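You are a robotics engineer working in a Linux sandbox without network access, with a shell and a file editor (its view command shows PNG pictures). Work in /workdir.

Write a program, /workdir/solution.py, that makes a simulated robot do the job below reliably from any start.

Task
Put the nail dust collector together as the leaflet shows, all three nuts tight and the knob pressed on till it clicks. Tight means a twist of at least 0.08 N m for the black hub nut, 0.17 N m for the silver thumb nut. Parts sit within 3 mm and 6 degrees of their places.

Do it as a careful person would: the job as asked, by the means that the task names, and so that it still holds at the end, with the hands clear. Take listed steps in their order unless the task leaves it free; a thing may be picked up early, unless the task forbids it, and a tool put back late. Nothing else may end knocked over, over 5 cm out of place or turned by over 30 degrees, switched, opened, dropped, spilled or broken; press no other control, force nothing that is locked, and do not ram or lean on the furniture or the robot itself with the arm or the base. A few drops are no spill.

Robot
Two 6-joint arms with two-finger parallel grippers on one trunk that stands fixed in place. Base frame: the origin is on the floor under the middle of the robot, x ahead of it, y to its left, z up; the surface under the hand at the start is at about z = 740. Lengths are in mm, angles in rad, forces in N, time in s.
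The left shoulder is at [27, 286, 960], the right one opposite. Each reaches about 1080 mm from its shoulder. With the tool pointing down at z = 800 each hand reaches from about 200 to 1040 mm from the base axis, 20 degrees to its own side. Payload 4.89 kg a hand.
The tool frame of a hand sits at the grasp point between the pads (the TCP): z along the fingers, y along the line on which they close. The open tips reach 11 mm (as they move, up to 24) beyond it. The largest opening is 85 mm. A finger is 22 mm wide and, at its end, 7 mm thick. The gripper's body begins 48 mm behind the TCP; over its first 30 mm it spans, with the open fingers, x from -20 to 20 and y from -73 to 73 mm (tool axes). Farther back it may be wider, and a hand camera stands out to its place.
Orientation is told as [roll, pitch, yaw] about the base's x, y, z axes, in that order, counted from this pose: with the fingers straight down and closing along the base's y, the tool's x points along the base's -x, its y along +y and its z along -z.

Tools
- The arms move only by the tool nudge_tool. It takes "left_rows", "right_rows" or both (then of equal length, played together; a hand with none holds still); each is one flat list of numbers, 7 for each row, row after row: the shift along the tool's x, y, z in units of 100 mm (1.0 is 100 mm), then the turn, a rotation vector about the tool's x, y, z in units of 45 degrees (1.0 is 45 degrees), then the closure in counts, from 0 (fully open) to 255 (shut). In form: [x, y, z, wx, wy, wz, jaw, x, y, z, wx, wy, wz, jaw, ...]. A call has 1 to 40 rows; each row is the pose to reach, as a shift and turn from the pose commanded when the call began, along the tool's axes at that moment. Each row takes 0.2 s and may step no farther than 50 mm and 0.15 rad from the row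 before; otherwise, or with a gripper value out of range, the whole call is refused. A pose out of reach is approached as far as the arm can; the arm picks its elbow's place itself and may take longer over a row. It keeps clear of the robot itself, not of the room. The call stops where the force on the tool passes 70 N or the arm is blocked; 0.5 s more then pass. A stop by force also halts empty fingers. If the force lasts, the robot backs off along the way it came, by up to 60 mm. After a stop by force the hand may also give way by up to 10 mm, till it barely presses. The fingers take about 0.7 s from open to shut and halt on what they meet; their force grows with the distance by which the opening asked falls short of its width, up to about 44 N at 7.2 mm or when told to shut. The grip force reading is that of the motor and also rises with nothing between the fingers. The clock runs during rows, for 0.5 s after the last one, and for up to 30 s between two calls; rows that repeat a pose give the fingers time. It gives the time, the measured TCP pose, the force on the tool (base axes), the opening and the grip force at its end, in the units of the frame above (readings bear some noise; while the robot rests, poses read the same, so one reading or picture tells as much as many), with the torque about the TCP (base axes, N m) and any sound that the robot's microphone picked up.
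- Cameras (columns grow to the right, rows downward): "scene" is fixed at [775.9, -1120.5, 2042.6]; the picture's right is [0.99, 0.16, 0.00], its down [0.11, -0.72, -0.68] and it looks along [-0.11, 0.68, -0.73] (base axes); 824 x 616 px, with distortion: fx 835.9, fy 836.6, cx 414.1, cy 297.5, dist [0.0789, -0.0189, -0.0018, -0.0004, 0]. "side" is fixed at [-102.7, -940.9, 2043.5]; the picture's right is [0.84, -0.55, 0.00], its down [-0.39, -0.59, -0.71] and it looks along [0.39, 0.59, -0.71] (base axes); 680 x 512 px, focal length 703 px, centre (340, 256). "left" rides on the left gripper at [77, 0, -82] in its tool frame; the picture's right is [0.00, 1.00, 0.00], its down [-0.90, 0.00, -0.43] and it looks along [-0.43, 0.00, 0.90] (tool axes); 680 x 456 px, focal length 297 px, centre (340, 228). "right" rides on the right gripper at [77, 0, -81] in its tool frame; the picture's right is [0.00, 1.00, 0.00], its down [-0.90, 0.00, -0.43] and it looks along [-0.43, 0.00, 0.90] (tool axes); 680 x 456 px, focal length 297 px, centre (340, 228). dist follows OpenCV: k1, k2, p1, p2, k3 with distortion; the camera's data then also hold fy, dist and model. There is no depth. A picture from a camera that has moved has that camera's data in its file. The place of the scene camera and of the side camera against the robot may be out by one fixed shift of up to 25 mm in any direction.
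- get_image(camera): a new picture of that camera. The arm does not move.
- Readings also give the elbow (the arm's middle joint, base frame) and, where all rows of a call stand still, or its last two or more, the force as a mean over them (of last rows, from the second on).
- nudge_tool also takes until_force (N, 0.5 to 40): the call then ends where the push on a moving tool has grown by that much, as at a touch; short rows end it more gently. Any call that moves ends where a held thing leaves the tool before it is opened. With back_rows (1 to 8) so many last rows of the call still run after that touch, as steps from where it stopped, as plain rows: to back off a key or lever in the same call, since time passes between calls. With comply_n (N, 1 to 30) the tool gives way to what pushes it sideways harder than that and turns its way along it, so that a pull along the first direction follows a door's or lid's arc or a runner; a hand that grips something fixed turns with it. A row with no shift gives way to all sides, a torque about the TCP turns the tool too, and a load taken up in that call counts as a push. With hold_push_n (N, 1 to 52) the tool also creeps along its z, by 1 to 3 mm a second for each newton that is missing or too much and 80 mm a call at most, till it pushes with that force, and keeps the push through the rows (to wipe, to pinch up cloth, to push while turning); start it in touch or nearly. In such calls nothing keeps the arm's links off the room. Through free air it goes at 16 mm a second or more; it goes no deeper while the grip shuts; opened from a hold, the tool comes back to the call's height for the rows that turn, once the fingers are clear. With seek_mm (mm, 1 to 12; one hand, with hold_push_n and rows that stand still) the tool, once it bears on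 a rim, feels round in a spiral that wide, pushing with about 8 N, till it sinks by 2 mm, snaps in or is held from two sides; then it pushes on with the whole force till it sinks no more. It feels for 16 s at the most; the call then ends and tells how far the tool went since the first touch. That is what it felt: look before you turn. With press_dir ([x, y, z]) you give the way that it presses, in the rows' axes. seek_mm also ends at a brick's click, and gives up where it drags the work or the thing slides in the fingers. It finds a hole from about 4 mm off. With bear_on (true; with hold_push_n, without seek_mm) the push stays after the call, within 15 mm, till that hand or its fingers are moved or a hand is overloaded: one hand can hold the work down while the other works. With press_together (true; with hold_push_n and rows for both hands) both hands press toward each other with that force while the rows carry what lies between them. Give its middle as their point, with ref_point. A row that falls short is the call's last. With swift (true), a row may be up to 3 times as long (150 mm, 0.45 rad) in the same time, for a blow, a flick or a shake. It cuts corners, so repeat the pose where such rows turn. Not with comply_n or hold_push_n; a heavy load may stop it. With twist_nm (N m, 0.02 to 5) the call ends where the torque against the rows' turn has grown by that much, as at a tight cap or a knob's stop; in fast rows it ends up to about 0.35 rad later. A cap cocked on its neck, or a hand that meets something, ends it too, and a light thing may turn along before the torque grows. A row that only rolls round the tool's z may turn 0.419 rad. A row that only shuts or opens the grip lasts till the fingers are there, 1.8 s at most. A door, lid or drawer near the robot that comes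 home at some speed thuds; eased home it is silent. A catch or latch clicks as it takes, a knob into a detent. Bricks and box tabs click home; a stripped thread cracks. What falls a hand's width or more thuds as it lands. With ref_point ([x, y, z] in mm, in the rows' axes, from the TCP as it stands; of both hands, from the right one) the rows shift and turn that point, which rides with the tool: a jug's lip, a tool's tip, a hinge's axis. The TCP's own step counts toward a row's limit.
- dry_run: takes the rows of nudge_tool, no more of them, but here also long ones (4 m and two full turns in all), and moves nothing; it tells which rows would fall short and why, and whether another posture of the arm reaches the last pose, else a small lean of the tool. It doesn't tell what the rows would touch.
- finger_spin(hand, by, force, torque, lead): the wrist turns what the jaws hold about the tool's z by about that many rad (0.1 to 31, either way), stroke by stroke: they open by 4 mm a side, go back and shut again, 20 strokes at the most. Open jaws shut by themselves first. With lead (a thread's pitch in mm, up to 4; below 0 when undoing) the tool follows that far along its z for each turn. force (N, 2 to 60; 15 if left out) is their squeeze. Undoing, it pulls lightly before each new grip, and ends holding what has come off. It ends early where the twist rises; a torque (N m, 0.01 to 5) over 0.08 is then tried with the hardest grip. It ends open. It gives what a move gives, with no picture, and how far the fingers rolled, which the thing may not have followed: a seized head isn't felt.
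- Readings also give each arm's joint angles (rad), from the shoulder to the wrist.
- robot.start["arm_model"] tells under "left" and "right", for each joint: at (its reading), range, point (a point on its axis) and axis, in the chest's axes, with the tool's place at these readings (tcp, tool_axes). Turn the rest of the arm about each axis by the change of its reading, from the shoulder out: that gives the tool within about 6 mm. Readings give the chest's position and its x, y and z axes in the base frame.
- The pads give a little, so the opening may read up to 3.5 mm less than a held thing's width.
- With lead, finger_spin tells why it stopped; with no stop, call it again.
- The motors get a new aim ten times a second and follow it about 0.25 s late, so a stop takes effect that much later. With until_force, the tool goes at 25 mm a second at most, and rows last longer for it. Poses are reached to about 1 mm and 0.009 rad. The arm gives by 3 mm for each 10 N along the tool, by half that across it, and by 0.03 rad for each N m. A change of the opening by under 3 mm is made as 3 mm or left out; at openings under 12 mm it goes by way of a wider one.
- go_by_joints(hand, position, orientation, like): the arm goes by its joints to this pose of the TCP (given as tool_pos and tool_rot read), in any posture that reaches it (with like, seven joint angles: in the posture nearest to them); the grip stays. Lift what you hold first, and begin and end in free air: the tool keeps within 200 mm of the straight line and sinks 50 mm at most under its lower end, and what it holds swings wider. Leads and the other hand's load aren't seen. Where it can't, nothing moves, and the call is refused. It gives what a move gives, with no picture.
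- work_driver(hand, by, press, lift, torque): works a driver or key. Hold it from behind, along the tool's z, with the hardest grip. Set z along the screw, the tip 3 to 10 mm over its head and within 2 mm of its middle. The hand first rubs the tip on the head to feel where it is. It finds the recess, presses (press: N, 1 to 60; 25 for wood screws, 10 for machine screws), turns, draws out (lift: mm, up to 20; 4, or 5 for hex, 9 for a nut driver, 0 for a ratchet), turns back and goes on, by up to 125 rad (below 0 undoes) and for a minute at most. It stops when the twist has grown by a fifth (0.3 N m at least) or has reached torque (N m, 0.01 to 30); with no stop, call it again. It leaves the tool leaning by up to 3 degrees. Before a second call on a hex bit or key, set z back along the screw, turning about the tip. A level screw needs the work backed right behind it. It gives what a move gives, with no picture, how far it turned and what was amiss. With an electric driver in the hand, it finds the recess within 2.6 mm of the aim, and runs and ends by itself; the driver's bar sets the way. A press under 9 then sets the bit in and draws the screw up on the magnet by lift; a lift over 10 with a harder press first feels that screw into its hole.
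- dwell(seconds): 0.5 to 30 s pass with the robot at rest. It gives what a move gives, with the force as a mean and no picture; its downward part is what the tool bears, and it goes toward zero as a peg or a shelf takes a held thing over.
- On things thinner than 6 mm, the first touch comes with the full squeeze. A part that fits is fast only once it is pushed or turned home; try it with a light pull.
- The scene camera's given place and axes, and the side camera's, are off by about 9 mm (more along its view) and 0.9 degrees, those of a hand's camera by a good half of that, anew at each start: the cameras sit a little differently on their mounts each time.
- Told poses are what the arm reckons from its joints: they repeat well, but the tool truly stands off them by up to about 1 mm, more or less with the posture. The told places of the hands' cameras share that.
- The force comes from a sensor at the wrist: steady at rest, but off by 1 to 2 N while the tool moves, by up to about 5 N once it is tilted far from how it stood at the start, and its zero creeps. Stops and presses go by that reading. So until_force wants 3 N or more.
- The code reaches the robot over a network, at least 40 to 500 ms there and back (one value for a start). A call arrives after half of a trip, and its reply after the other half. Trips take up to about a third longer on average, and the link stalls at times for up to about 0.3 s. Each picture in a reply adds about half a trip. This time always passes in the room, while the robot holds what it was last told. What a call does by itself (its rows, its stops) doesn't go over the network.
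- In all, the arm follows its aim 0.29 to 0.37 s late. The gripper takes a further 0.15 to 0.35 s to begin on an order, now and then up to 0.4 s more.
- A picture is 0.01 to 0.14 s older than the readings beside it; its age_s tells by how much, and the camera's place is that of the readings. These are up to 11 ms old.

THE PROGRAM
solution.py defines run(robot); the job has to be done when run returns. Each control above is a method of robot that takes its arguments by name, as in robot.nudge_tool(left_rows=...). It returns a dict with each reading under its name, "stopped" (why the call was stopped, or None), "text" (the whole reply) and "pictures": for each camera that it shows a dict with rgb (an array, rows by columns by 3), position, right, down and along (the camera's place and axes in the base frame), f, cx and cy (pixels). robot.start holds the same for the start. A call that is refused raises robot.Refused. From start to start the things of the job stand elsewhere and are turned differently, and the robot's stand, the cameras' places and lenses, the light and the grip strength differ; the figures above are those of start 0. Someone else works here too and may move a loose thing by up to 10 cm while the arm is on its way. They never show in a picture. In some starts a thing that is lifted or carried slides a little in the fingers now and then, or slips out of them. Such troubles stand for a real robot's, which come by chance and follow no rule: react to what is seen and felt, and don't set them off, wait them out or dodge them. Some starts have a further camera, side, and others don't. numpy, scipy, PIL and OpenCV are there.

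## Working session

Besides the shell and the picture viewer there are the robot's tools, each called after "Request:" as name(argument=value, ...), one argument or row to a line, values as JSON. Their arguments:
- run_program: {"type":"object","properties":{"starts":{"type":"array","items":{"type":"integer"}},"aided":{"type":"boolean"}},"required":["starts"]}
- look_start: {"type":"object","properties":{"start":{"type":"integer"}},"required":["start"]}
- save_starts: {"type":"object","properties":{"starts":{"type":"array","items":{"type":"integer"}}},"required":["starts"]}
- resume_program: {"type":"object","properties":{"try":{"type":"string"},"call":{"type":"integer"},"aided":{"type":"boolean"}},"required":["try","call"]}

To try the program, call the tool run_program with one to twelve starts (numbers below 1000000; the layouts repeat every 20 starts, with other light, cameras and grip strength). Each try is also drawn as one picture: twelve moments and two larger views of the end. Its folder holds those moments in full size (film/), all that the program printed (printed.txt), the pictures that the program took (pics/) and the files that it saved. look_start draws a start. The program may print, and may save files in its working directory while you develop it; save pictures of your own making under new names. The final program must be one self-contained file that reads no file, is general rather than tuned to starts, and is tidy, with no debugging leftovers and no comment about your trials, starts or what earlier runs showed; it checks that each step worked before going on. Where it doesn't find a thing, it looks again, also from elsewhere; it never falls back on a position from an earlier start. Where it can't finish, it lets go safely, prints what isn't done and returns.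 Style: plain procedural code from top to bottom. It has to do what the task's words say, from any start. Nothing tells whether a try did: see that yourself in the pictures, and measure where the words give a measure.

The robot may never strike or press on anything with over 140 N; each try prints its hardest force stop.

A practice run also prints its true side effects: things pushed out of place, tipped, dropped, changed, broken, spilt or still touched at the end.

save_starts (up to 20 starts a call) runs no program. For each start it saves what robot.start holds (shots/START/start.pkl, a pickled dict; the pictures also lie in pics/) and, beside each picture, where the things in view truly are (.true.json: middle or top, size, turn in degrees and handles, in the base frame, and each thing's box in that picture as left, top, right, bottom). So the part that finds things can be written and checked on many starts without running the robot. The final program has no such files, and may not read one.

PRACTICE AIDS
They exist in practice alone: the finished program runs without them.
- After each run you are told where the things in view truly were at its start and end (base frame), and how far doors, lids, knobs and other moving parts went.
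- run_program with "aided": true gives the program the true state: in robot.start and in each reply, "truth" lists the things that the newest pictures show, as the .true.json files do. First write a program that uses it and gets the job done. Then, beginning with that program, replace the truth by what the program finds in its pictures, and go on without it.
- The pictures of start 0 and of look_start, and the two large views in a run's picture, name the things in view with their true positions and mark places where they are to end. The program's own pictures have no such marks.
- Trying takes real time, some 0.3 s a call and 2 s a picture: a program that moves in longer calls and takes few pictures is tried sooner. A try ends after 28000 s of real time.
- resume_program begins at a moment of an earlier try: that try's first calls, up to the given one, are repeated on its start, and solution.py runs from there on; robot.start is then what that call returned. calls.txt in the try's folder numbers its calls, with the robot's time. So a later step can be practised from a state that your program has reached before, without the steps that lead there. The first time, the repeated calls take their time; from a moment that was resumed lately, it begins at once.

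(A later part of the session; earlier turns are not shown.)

```bash
cd /workdir; cat dev/d_handle.py
```

```text
# ---------------------------------------------------------------- taking and putting down

PITCH_RANGE = (-0.47, 1.0)
PLAY = 13.0


def gripper_points(gap):
    """Points all over the outside of the gripper and its camera, in the tool frame."""
    half, tip = gap / 2, tip_depth(gap)
    layers = [((-12, -6, 0, 6, 12), (half + 1, half + 5, half + 9), (tip, tip - 4)),
              ((-10, 0, 10), (half + 8, half + 15), (tip - 8, tip - 16, tip - 26, tip - 36)),
              ((-16, 0, 16), (half + 15, half + 34), (tip - 42,)),
              ((-22, 22), (0, 30, 60), (-55,)), ((-42, 42), (0, 30), (-90, -120, -150)), ((60, 80, 100), (0, 25), (-70,))]
    return np.array([(x, side * y, z) for xs, ys, zs in layers for x in xs for y in ys for z in zs for side in (-1, 1)], float)


def obstruction(tools, gaps, views=()):
    """For each pose and opening, a cost for the points of the gripper that may meet something.

    The housing is known.  With pictures, a low point elsewhere is free only if one shows bare table or board behind it.
    """
    shapes = {gap: gripper_points(gap) for gap in set(gaps)}
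    points = np.array([apply(tool, shapes[gap]) for tool, gap in zip(tools, gaps)])
    local = apply(inverse(job.housing), points)
    height = points[..., 2] - job.table
    free = (height > 45) | within(local[..., :2], OUTLINE) | (not views)
    for view in views:
        pixels = project(view, points)
        bare = np.maximum(sample(likeness(view, WOOD), pixels), sample(likeness(view, BOARD), pixels) * (height > BOARD_TOP + 0.5))
        free |= (bare > 0.2) & in_sight(view, pixels)
    struck = np.any([within(local, box, 1.0) for box in solids()] + [height < -1], 0)
    return 1.5 * (~free).sum(1) + 3 * struck.sum(1) + 20 * struck.any(1)


def grip_pose(part, frame, heading=0.0, pitch=0.0):
    """The tool's pose on a part."""
    return frame @ pose((0, 0, part.top - part.depth / 2), tool_axes(heading, pitch)) @ pose((0, 0, part.depth / 2 - tip_depth(part.width)))


def grip(part, frame, heading, pitch, cost, final):
    """A way to take a part.  final: whether the part can go to its seat in this grip."""
    return Record(part=part, frame=frame, tool=grip_pose(part, frame, heading, pitch), width=part.width, pitch=pitch, cost=cost, final=final)


def upright_grips(part, frame):
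    """Grips on a part that stands or leans a little: square to it, pitched, or, at a pinch, from straight above."""
    hold = pose((0, 0, part.top - part.depth / 2))
    levelled = flat((frame @ hold)[:3, 3], yaw_of(frame)) @ inverse(hold)
    grips = []
    for heading in np.arange(0, 2 * np.pi, part.period or np.pi / 12) + (np.pi / 2 if part.size > 100 else 0):
        grips += [grip(part, frame, heading, pitch, 25 * abs(pitch) + 15 * (pitch != 0), abs(pitch) < 0.2 or part.size > 100)
                  for pitch in (0.0, -0.15, 0.15, -0.3, 0.3, -0.45, 0.45)]
        grips += [grip(part, levelled, heading, 0.0, 24, False)] * (part.size < 100)
    return grips


def righting_grips(part, frame):
    """Grips on a part that lies over, in which pitching the wrist stands it up, or as nearly so as there is room for."""
    axis, middle, grips = frame[:3, 2], middle_of(part, frame), []
    level = not part.period and abs(axis[2]) > 0.95
    for bearing in np.arctan2(axis[1], axis[0]) + np.arange(12 if level else 1) * np.pi / 6:
        lean = np.arctan2(axis @ [np.cos(bearing), np.sin(bearing), 0], axis[2])
        hinged = centred(part, middle, turn(UP * bearing) @ turn([0, lean, 0]))
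        for heading, sign in ((0, 1), (np.pi, -1)):
            for pitch in [*np.linspace(*PITCH_RANGE, 10), 0.0, np.clip(sign * lean, *PITCH_RANGE)]:
                in_hand = wrap(pitch - sign * lean)
                down = np.clip(in_hand, *PITCH_RANGE)
                left = abs(in_hand - down)
                grips.append(grip(part, hinged, heading, in_hand, (8 if left > 0.45 else 0) + 6 * left + abs(pitch) + 0.5 * abs(down), False))
    if part.size < 20 and abs(axis[2]) < 0.4:
        # By its two faces it can only be taken to a roomier place.
        grips += [Record(part=part, frame=frame, width=part.top, pitch=0.0, cost=30, final=False,
                         tool=pose(middle + UP * (tip_depth(part.top) - 4), tool_axes(np.arctan2(axis[1], axis[0]) + side)))
                  for side in (-np.pi / 2, np.pi / 2)]
    return grips


def must_right(part, frame):
    return tilt_of(frame) > (1.0 if part.size > 100 else 0.55 if part.period else slack(part))


def alike(tool, other):
    return apart(tool[:3, 3], other[:3, 3]) < 7 and np.linalg.norm(turn_of(inverse(tool) @ other)) < 0.2


def approach(tool):
    """The pose high over a grip from which the fingers come to it along their own faces."""
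    way = UP - tool[2, 1] * tool[:3, 1]
    return shifted(tool, way / way[2] * max(20, job.table + CLEAR + 24 - tool[2, 3]))


def plan_grip(hand, part, frame, views):
    """The grip that is best for what comes next, among those that the arm reaches and has room for."""
    floor, grips = apply(frame, part.hull)[:, 2].min(), []
    for plain in (righting_grips if must_right(part, frame) else upright_grips)(part, frame):
        for aside in (0, -5, 5) if part.size < 30 else (0, -20, 20) if part in (FILTER, PAD) else (0,):
            tool = plain.tool @ pose((aside, 0, 0))
            lift = max(0.0, floor + 1.2 - apply(tool, [(x, 0, tip_depth(plain.width)) for x in (-11, 11)])[:, 2].min())
            tool = shifted(tool, UP * lift)
            if abs(yaw_of(tool)) < SWING and allowed(hand, tool) and allowed(hand, approach(tool)):
                cost = plain.cost + 18 * (aside != 0) + 0.3 * lift + abs(yaw_of(tool)) + 25 * sum(alike(tool, miss) for miss in job.misses)
                grips += [Record(**dict(vars(plain), tool=tool, gap=plain.width + play, cost=cost + 2 * (PLAY - play))) for play in (PLAY, 6)]
    if not grips:
        raise Trouble("it is out of reach")
    blocked = obstruction([way.tool for way in grips], [way.gap for way in grips], views * (part.size < 100))
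    best = int(np.argmin(blocked + [way.cost for way in grips]))
    trace(f"grip: blocked {blocked[best]} (min {blocked.min()}) gap {grips[best].gap} final {grips[best].final} in-hand pitch {grips[best].pitch:.2f}", grips[best].tool, grips[best].cost)
    return grips[best]


def drag_clear(hand, way):
    """Draws a part to where there is room for this grip, with the shut finger tips on its top."""
    part, shifts = way.part, patch(30, 6)
    costs = obstruction([shifted(way.tool, shift) for shift in shifts], [way.width + PLAY + 8] * len(shifts))
    shift = shifts[np.argmin(costs + [np.linalg.norm(shift) + 300 * (1 - resting(part, shifted(way.frame, shift))) for shift in shifts])]
    top = [*middle_of(part, way.frame)[:2], apply(way.frame, part.hull)[:, 2].max() + tip_depth(SHUT)]
    tools = [pose(top, tool_axes(yaw)) for yaw in np.radians([0, 30, -30, 60, -60, 90])]
    tool = tools[int(np.argmin(obstruction(tools, [SHUT] * len(tools))))]
    trace(f"drag {shift}", tool, 0)
    travel(hand, approach(tool), gap=SHUT)
    lower(hand, tool[2, 3] - 10, 4)
    move(hand, shifted(arms[hand].aim, shift), step=3, hold_push_n=5)
    reset_aim(hand)
    job.left_at = shifted(way.frame, shift)
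    rise(hand)


def carrying_height():
    """The height of the TCP at which the held part clears everything on the table, as it was taken and upright."""
    held = job.held
    points = np.vstack([apply(held.seat, held.part.hull), (0, 0, tip_depth(held.width) + 4)])
    lowest = min((points @ axes[2, :3]).min() for axes in (held.tool, tool_axes(0, np.clip(held.pitch, *PITCH_RANGE))))
    return job.table + CLEAR + min(-lowest, 95)


def go_down_to(hand, tool, part, gap):
    """Brings the open fingers to this pose round a part, or as near as still gives them a hold."""
    travel(hand, approach(tool), gap=gap)
    if move(hand, tool, step=5, until_force=5):
        if tool_pose(hand)[2, 3] > tool[2, 3] + part.depth - 3:
            raise Trouble("the fingers met something on their way to it")
        move(hand, shifted(arms[hand].aim, UP * 1.0))


def take(hand, part, frame, views):
    """Picks the part up.  From then on job.held tells how it sits in the hand, and how the camera sees it there."""
    held = plan_grip(hand, part, frame, views)
    job.misses.append(held.tool)
    if len(job.misses) % 2 == 0 and part in (HUB_NUT, THUMB_NUT, KNOB, PAD) and obstruction([held.tool], [held.gap]).any():
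        drag_clear(hand, held)
        raise Trouble("it lay too close to the housing, and was drawn aside")
    go_down_to(hand, held.tool, part, held.gap)
    excess = set_gap(hand, SHUT) - held.width
    if not -2.5 < excess < 1.5:
        held.final = False
        if part.size > 100 or abs(excess) > 4.5:
            raise Trouble(f"the fingers shut to {held.width + excess:.1f} mm")
    held.hand, held.views, held.seat = hand, views, inverse(held.tool) @ held.frame
    held.seat[:3, 3] += (held.tool - tool_pose(hand))[:3, 3] @ held.tool[:3, :3] * [1, 0, 1]
    view = look(hand)
    held.seen = inverse(view_tool(view)) @ fit(part.edges, view_tool(view) @ held.seat, [view], IN_HAND)[0]
    trace(f"taken {held.seat[:3, 3]} seen {held.seen[:3, 3]}", held.seen, excess)
    if move(hand, shifted(arms[hand].aim, UP * 12), step=4, until_force=7):
        move(hand, held.tool, step=4)
        raise Trouble("it does not come free")
    job.misses.pop()
    job.emptied.append(frame[:3, 3])
    job.held = held
    lift_clear(25)


def lift_clear(step):
    hand = job.held.hand
    move(hand, within_reach(hand, at_height(arms[hand].aim, max(arms[hand].aim[2, 3], carrying_height()))), step=step)


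def still_held():
    return reading(job.held.hand, "finger_gap") > job.held.width - 7


def let_go(hand, gap):
    """Opens the fingers and takes the hand straight up, clear of everything."""
    set_gap(hand, gap)
    job.held = None
    rise(hand)


def rise(hand):
    aim = arms[hand].aim
    top = max(aim[2, 3], job.table + CLEAR + 24)
    move(hand, at_height(aim, min(aim[2, 3] + 20, top)), step=10)
    move(hand, within_reach(hand, at_height(aim, top)), step=30)


def put_down(tool, gap):
    """Sets the held part down with the tool at about this pose, and opens to this gap."""
    held = job.held
    hand, above = held.hand, at_height(tool, max(carrying_height(), tool[2, 3] + 10))
    travel(hand, within_reach(hand, above), step=25)
    move(hand, shifted(above, UP * -2))
    lower(hand, tool[2, 3] - 10, 4)
    job.left_at = tool_pose(hand) @ held.seat
    let_go(hand, gap)


def room_on_table(hands):
    """The tool's pose that stands the held part, as upright as the wrist allows, on a bare place that all these hands reach."""
    held, part = job.held, job.held.part
    views, bare = held.views + list(job.surveys.values()), ~EVERYWHERE
    for view in views:
        pixels = level_pixels(view, job.table)
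        bare |= (sample(bareness(view) if part.size > 100 else likeness(view, WOOD), pixels) > 0.1) & in_sight(view, pixels)
    room, more_room = (disc_mean(bare, EVERYWHERE, part.size + margin) for margin in (25 * (part.size < 100), 60))
    wanted = (room > 0.96) & (AREA[..., 0] > 430) & (AREA[..., 0] < 720) & (apart(AREA, middle_of(HOUSING, job.housing)) > 150 + part.size)
    costs = (apart(AREA, held.tool[:3, 3]) / 25 + 60 * (1 - more_room))[::8, ::8][wanted[::8, ::8]]
    axes = tool_axes(0, np.clip(held.pitch, *PITCH_RANGE))
    lowest = (apply(held.seat, part.hull) @ axes[2]).min()
    middle = axes @ middle_of(part, held.seat)
    options = [(pose([*(spot - middle[:2]), job.table - lowest], axes), cost) for spot, cost in zip(AREA[::8, ::8][wanted[::8, ::8]], costs)
               if all(reaches(hand, spot + [25, 0]) for hand in hands)]
    options = [(tool, cost) for tool, cost in options if allowed(held.hand, at_height(tool, carrying_height()))]
    if not options:
        return None
    tools, costs = zip(*options)
    blocked = obstruction([shifted(tool, UP * 5) for tool in tools], [held.width + PLAY] * len(tools), views)
    return tools[int(np.argmin(blocked + costs))]


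def over_housing(part, frame):
    return terrain(apply(frame, part.hull)[:, :2]).any()


def put_back():
    """Sets the held part down again where it was taken, or on the table if it lay on the housing and there is room."""
    held = job.held
    lift_clear(8)
    room = room_on_table([held.hand]) if over_housing(held.part, held.frame) else None
    put_down(held.tool if room is None else room, held.gap if room is None else held.width + PLAY)


def recover():
    """After a trouble: puts back what is held, and gets the working hand clear."""
    if job.held and still_held():
        try:
            put_back()
        except Trouble as trouble:
            print(f"{job.held.part.name}: {trouble}")
    if job.held:
        job.left_at = tool_pose(job.held.hand) @ job.held.seat
    for hand in arms:
        if not arms[hand].parked and arms[hand].gap < OPEN:
            let_go(hand, min(OPEN, max(arms[hand].gap, reading(hand, "finger_gap") + 9)))


# ---------------------------------------------------------------- fitting
# A seat: the part's final place in the housing's frame, the height of its underside as it first meets its
# peg or recess, the height to which it then slips, and by how much the hand may stop short of that.
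# bulk: boxes round the fitted part.  torque: what a nut is tightened to.

def seat_for(part, place, entry, rest, short, bulk, torque=0.0):
    return Record(part=part, place=np.array(place, float), entry=entry, rest=rest, short=short, bulk=bulk, torque=torque)


STEPS = [[seat_for(MOTOR, (0, 0, 8), 13, 8, 3.5, [(-20, 20, -20, 20, 0, 22), (-3, 3, -3, 3, 0, 49)])],
         [seat_for(FAN, (0, 0, 22), 49, 21.5, 4.5, [(-48, 48, -48, 48, 0, 32), (-14, 14, -14, 14, 0, 38)])],
         [seat_for(HUB_NUT, (0, 0, 38), 49, 44, 2.6, [], 0.15)],
         [seat_for(FILTER, (0, 0, FILTER_FLOOR), STUD_TOP, FILTER_FLOOR, 4.5, [(-92, 92, -67, 67, 40, 74)])],
         [seat_for(GRILLE, (0, 0, GRILLE_FLOOR), STUD_TOP, GRILLE_FLOOR, 4.5, [(-92, 92, -67, 67, 40, 77), (-5, 5, -18, 18, 40, 92)])],
         *[[seat_for(THUMB_NUT, (x, 0, 77), STUD_TOP, 83, 2.6, [(x - 12, x + 12, -12, 12, 60, 91)], 0.26) for x in (-STUD_X, STUD_X)]] * 2,
         [seat_for(KNOB, (*STEM, 53.5), STEM_TOP, 55, 4.0, [(53, 80, -111, -85, RIM, 71)])],
         [seat_for(PAD, (-24.25, -98.3, 47), RIM, 47, 4.3, [(-84, 35, -118, -79, 40, 79.5)])]]
RETRIES = [(0.0, 0.0)] + [(radius * np.cos(a), radius * np.sin(a)) for radius, count in ((0.9, 6), (1.8, 10))
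                          for a in np.arange(count) * 2 * np.pi / count]


def seat_pose(seat, z=None):
    """Where the part belongs.  The fan and its nut follow the motor's shaft."""
    place = seat.place + (job.shaft if seat.part in (FAN, HUB_NUT) else 0)
    return job.housing @ pose([*place[:2], seat.place[2] if z is None else z])


def placing_pose(seat, held, z):
    """The tool's pose that has the held part over its seat at this height, with the wrist turned least."""
    part = seat.part
    tool = seat_pose(seat, z) @ inverse(held)
    if part is KNOB:
        # The fingers shut along the filter's side, for there is no room between it and the knob.
        change = wrap(yaw_of(job.housing) + np.pi / 2, np.pi) - yaw_of(tool)
    else:
        change = (wrap(yaw_of(tool), part.period) if part.period else 0) - yaw_of(tool)
    return seat_pose(seat, z) @ flat((0, 0, 0), change) @ inverse(held)


def follow_held(view):
    """Measures how far the held part has slid up or down in the fingers, and marks what it hides of the picture."""
    held, tool = job.held, view_tool(view)
    rises = np.arange(-10, 8, 0.4)
    scores = edge_scores(held.part.edges, tool @ held.seen, [view], np.outer(rises, UP), 1.0, 1)
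    trace(f"slid {rises[scores.argmax()]:.1f} over {scores[abs(rises) < 1.3].max():.2f}", tool @ held.seen, scores.max())
    if scores.max() > max(0.2, scores[abs(rises) < 1.3].max() + 0.05):
        slid = rises[scores.argmax()] * tool[2, :3]
        held.seen, held.seat = shifted(held.seen, slid), shifted(held.seat, slid)
    view.covered |= cover(view, [apply(tool @ held.seat, held.part.hull)], 6)


def look_at_seat(hand, seat):
    """Measures the housing with the empty hand, the arm posed as it will be for a part that hides it."""
    if not follow_housing(look_down_on(hand, seat_pose(seat)[:3, 3])):
        raise HousingMoved


def hover(seat, z, step):
    """Holds the part over its seat, and measures both."""
    held = job.held
    travel(held.hand, placing_pose(seat, held.seat, z), step=step)
    view = look(held.hand)
    if not still_held():
        raise Slipped
    follow_held(view)
    if held.part not in BULKY and not follow_housing([view]):
        raise HousingMoved


def way_left(seat):
    """How far the held part still stands over the height to which it should slip."""
    return (tool_pose(job.held.hand) - placing_pose(seat, job.held.seat, seat.rest))[2, 3]


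def insert(seat):
    """Carries the held part to its seat and lowers it till it is in; after a miss it tries close by."""
    held = job.held
    hand, arm = held.hand, arms[held.hand]
    hover(seat, CLEAR + 2, 25)
    if seat.entry < RIM:
        hover(seat, seat.entry + 12, 15)
    for x, y in RETRIES:
        above = placing_pose(seat, held.seat, seat.entry + 3)
        above = shifted(above, turn(UP * yaw_of(above)) @ [x, y, 0])
        move(hand, at_height(arm.aim, max(arm.aim[2, 3], above[2, 3])), above, step=8)
        for force in (5, 10, 15):
            lower(hand, tool_pose(hand)[2, 3] - way_left(seat) - 5.5, force, 3.0)
            trace(f"try {x:.1f} {y:.1f} left {way_left(seat):.1f} of {seat.entry - seat.rest}", inverse(job.housing) @ tool_pose(hand) @ held.seat, force)
            if not still_held():
                raise Slipped
            if not -4.5 < way_left(seat) < seat.short:
                follow_held(look(hand))
            if -4.5 < way_left(seat) < seat.short:
                return
            if not 0 < way_left(seat) < seat.entry - seat.rest - 1.3:
                break
    raise Trouble("it would not go in")


def wrist(hand, steps, **options):
    """Runs rows, each a sink (mm), a roll (rad) and a gap, counted from the pose at the start.  Tells if a twist ended it."""
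    arm = arms[hand]
    rows = [float(x) for sink, roll, gap in steps for x in (0, 0, sink / 100, 0, 0, roll / (np.pi / 4), counts(gap))]
    sink, roll, arm.gap = steps[-1]
    arm.aim = arm.aim @ flat((0, 0, sink), roll)
    stopped = send("nudge_tool", **{f"{hand}_rows": rows}, **options)["stopped"]
    if stopped:
        reset_aim(hand)
        if "torque grew" not in stopped:
            raise Trouble(stopped)
    return bool(stopped)


def rolls(hand, yaw, step):
    angle = yaw_of(arms[hand].aim) - yaw
    count = int(abs(angle) / step) + 1
    return [angle * (k + 1) / count for k in range(count)]


def grip_again(hand, part, sink, yaw, gap):
    """Opens, follows the nut down, turns back to this heading and shuts to this gap."""
    wide, angles = part.width + 9, rolls(hand, yaw, 0.41)
    wrist(hand, [(0, 0, wide), *[(sink, angle, wide) for angle in (0, *angles, angles[-1])], (sink, angles[-1], gap)])


def tighten(hand, seat):
    """Turns the nut on in small steps while reading the twist.  Tells whether it is tight."""
    grip_again(hand, seat.part, 0, 1.0, seat.part.width + 9)
    zero, most = reading(hand, "wrist_torque")[2], 0.0
    set_gap(hand, SHUT)
    for count in range(36):
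        wrist(hand, [(0, 0.06, SHUT)])
        most = max(most, reading(hand, "wrist_torque")[2] - zero)
        if most > seat.torque or (count > 4 and most < 0.06):
            break
    trace(f"tighten {count} steps", tool_pose(hand), most)
    return most > seat.torque


def screw(hand, seat, height):
    """Runs the nut down its thread from this height, stroke by stroke, and tightens it.  The pitch is 1 mm."""
    part, turns, sink = seat.part, seat.rest - height, 0.0
    set_gap(hand, part.width + 9)
    move(hand, grip_pose(part, flat(seat_pose(seat, height)[:3, 3], yaw_of(arms[hand].aim))), step=3)
    for _ in range(16):
        grip_again(hand, part, sink, SWING, part.width - 3)
        if reading(hand, "finger_gap") < part.width - 2.2:
            raise Trouble(f"the {part.name} is not on its thread")
        gap = arms[hand].gap
        stopped = wrist(hand, [(0, angle, gap) for angle in rolls(hand, -SWING, 0.41 if turns < 4.6 else 0.25)], twist_nm=0.1)
        stroke = (SWING - yaw_of(arms[hand].aim)) / (2 * np.pi)
        turns += stroke
        trace(f"turns {turns:.2f}", tool_pose(hand), stopped)
        sink = stroke if turns < seat.rest - seat.place[2] + 0.5 else 0.0
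        if stopped and tighten(hand, seat):
            return
    raise Trouble(f"the {part.name} did not get tight")


def press_home(hand, seat):
    """Presses on the knob with the shut finger tips till it clicks, yielding to what pushes sideways."""
    arm = arms[hand]
    set_gap(hand, KNOB.width + 9)
    top = pose(apply(seat_pose(seat, seat.rest), (0, 0, KNOB.top + tip_depth(0))), arm.aim[:3, :3])
    move(hand, at_height(arm.aim, top[2, 3] + 6), shifted(top, UP * 6), step=8)
    set_gap(hand, SHUT)
    zero, push = reading(hand, "ft_force"), np.zeros(3)
    lower(hand, top[2, 3] - 4, 4, 3.0)
    for _ in range(20):
        if "snap" in job.heard or push[2] > 50:
            break
        move(hand, shifted(arm.aim, [0.15 * push[0], 0.15 * push[1], -2.5]))
        push = reading(hand, "ft_force") - zero
    move(hand, shifted(top, UP * 10), step=5)
    if "snap" not in job.heard and push[2] < 50:
        raise Trouble("the knob did not click")


def on_seat(seat, frame, highest):
    """Whether a part at this pose is in its seat, its underside no higher than given."""
    part = seat.part
    local = inverse(seat_pose(seat)) @ frame
    turned = abs(wrap(yaw_of(local), part.period)) if part.period else 0.0
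    return (np.hypot(*local[:2, 3]) < 2.8 and -3.5 < local[2, 3] < highest - seat.place[2] + 3
            and tilt_of(local) < max(0.09, slack(part)) and turned < 0.09)


def confirm(hand, seat):
    """Looks whether the part sits as it should."""
    part = seat.part
    views = look_down_on(hand, seat_pose(seat)[:3, 3])
    job.taken.append(seat)
    found = follow_housing(views)
    job.taken.pop()
    lean = 1e-3 if part is PAD else 0.03
    frame, support = fit(part.edges, seat_pose(seat), views, (3, 3, 3, lean, lean, 0.05), (5, 4, 3, 2, 1.5, 1.5))
    trace("confirm", inverse(job.housing) @ frame, support)
    if not found:
        raise HousingMoved
    if support * tinted(part, frame, views) ** 2 < 0.44 or not on_seat(seat, frame, seat.place[2]):
        raise Trouble(f"the {part.name} is not seen in its place")
    if part in (MOTOR, FAN):
        job.shaft = (inverse(job.housing) @ frame)[:3, 3] * [1, 1, 0]


def try_to_fit(part, seats):
    """One go at a step.  Gives the seat once the part is fitted there, or None if it was only stood elsewhere."""
    hand, frame, views = find(part, seats)
    in_reach = reachable(hand, seats)
    seat = next((seat for seat in in_reach if on_seat(seat, frame, seat.rest)), None)
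    if seat is None:
        job.heard, job.left_at = "", frame
        if part in BULKY and in_reach and not over_housing(part, frame):
            look_at_seat(hand, in_reach[0])
        take(hand, part, frame, views)
        if not job.held.final or not in_reach:
            room = room_on_table([hand] if in_reach else list(arms))
            if room is None:
                raise Trouble("no room was found to stand it")
            put_down(room, job.held.width + PLAY)
            return None
        seat = in_reach[0]
        insert(seat)
        job.held, job.left_at, height = None, seat_pose(seat), seat.rest
    elif seat.torque or part is KNOB:
        height = np.clip(frame[2, 3] - job.table, seat.place[2], seat.rest)
        go_down_to(hand, placing_pose(seat, inverse(grip_pose(part, np.eye(4))), height), part, part.width + 10)
    if seat.torque:
        screw(hand, seat, height)
    if part is KNOB:
        press_home(hand, seat)
    let_go(hand, part.width + (5 if part is PAD else 10))
    confirm(hand, seat)
    return seat


def fit_part(seats):
    """Does one step of the leaflet, with fresh goes after a slip or a miss."""
    seats = [seat for seat in seats if not any(seat is other for other in job.taken)]
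    part, reason = seats[0].part, None
    job.left_at, job.misses, job.dead_ends = None, [], []
    for _ in range(14):
        try:
            seat = try_to_fit(part, seats)
        except Lost:
            raise
        except (Trouble, job.robot.Refused) as trouble:
            print(f"{part.name}: {trouble}")
            reason = trouble
            recover()
            if isinstance(trouble, HousingMoved):
                find_housing()
            continue
        if seat:
            job.taken.append(seat)
            print(f"{part.name}: fitted")
            return
    raise Trouble(f"the {part.name} could not be fitted: {reason}")


def run(robot):
    job.robot, job.reply, job.heard = robot, robot.start, ""
    job.table, job.housing, job.shaft = 740.0, None, np.zeros(3)
    job.surveys, job.taken, job.emptied = {}, [], []
    job.held = job.left_at = None
    for hand, side in (("left", 1), ("right", -1)):
        shoulder = np.add(robot.start["chest position"], robot.start["arm_model"][hand]["point"][0])
        arms[hand] = Record(side=side, shoulder=shoulder, gap=OPEN, parked=False, balance=None,
                            bias=np.zeros(3), mount=np.eye(4), camera_place=CAMERA_PLACE)
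        reset_aim(hand)
    try:
        prepare()
        for seats in STEPS:
            fit_part(seats)
        print("The dust collector is put together.")
    except (Trouble, robot.Refused) as trouble:
        print(f"Stopped: {trouble}.  Not done: " + ", ".join(seats[0].part.name for seats in STEPS[len(job.taken):]))
    try:
        recover()
        for hand in arms:
            if not arms[hand].parked:
                park(hand)
    except (Trouble, robot.Refused) as trouble:
        print(f"The hands could not be taken clear: {trouble}")
```

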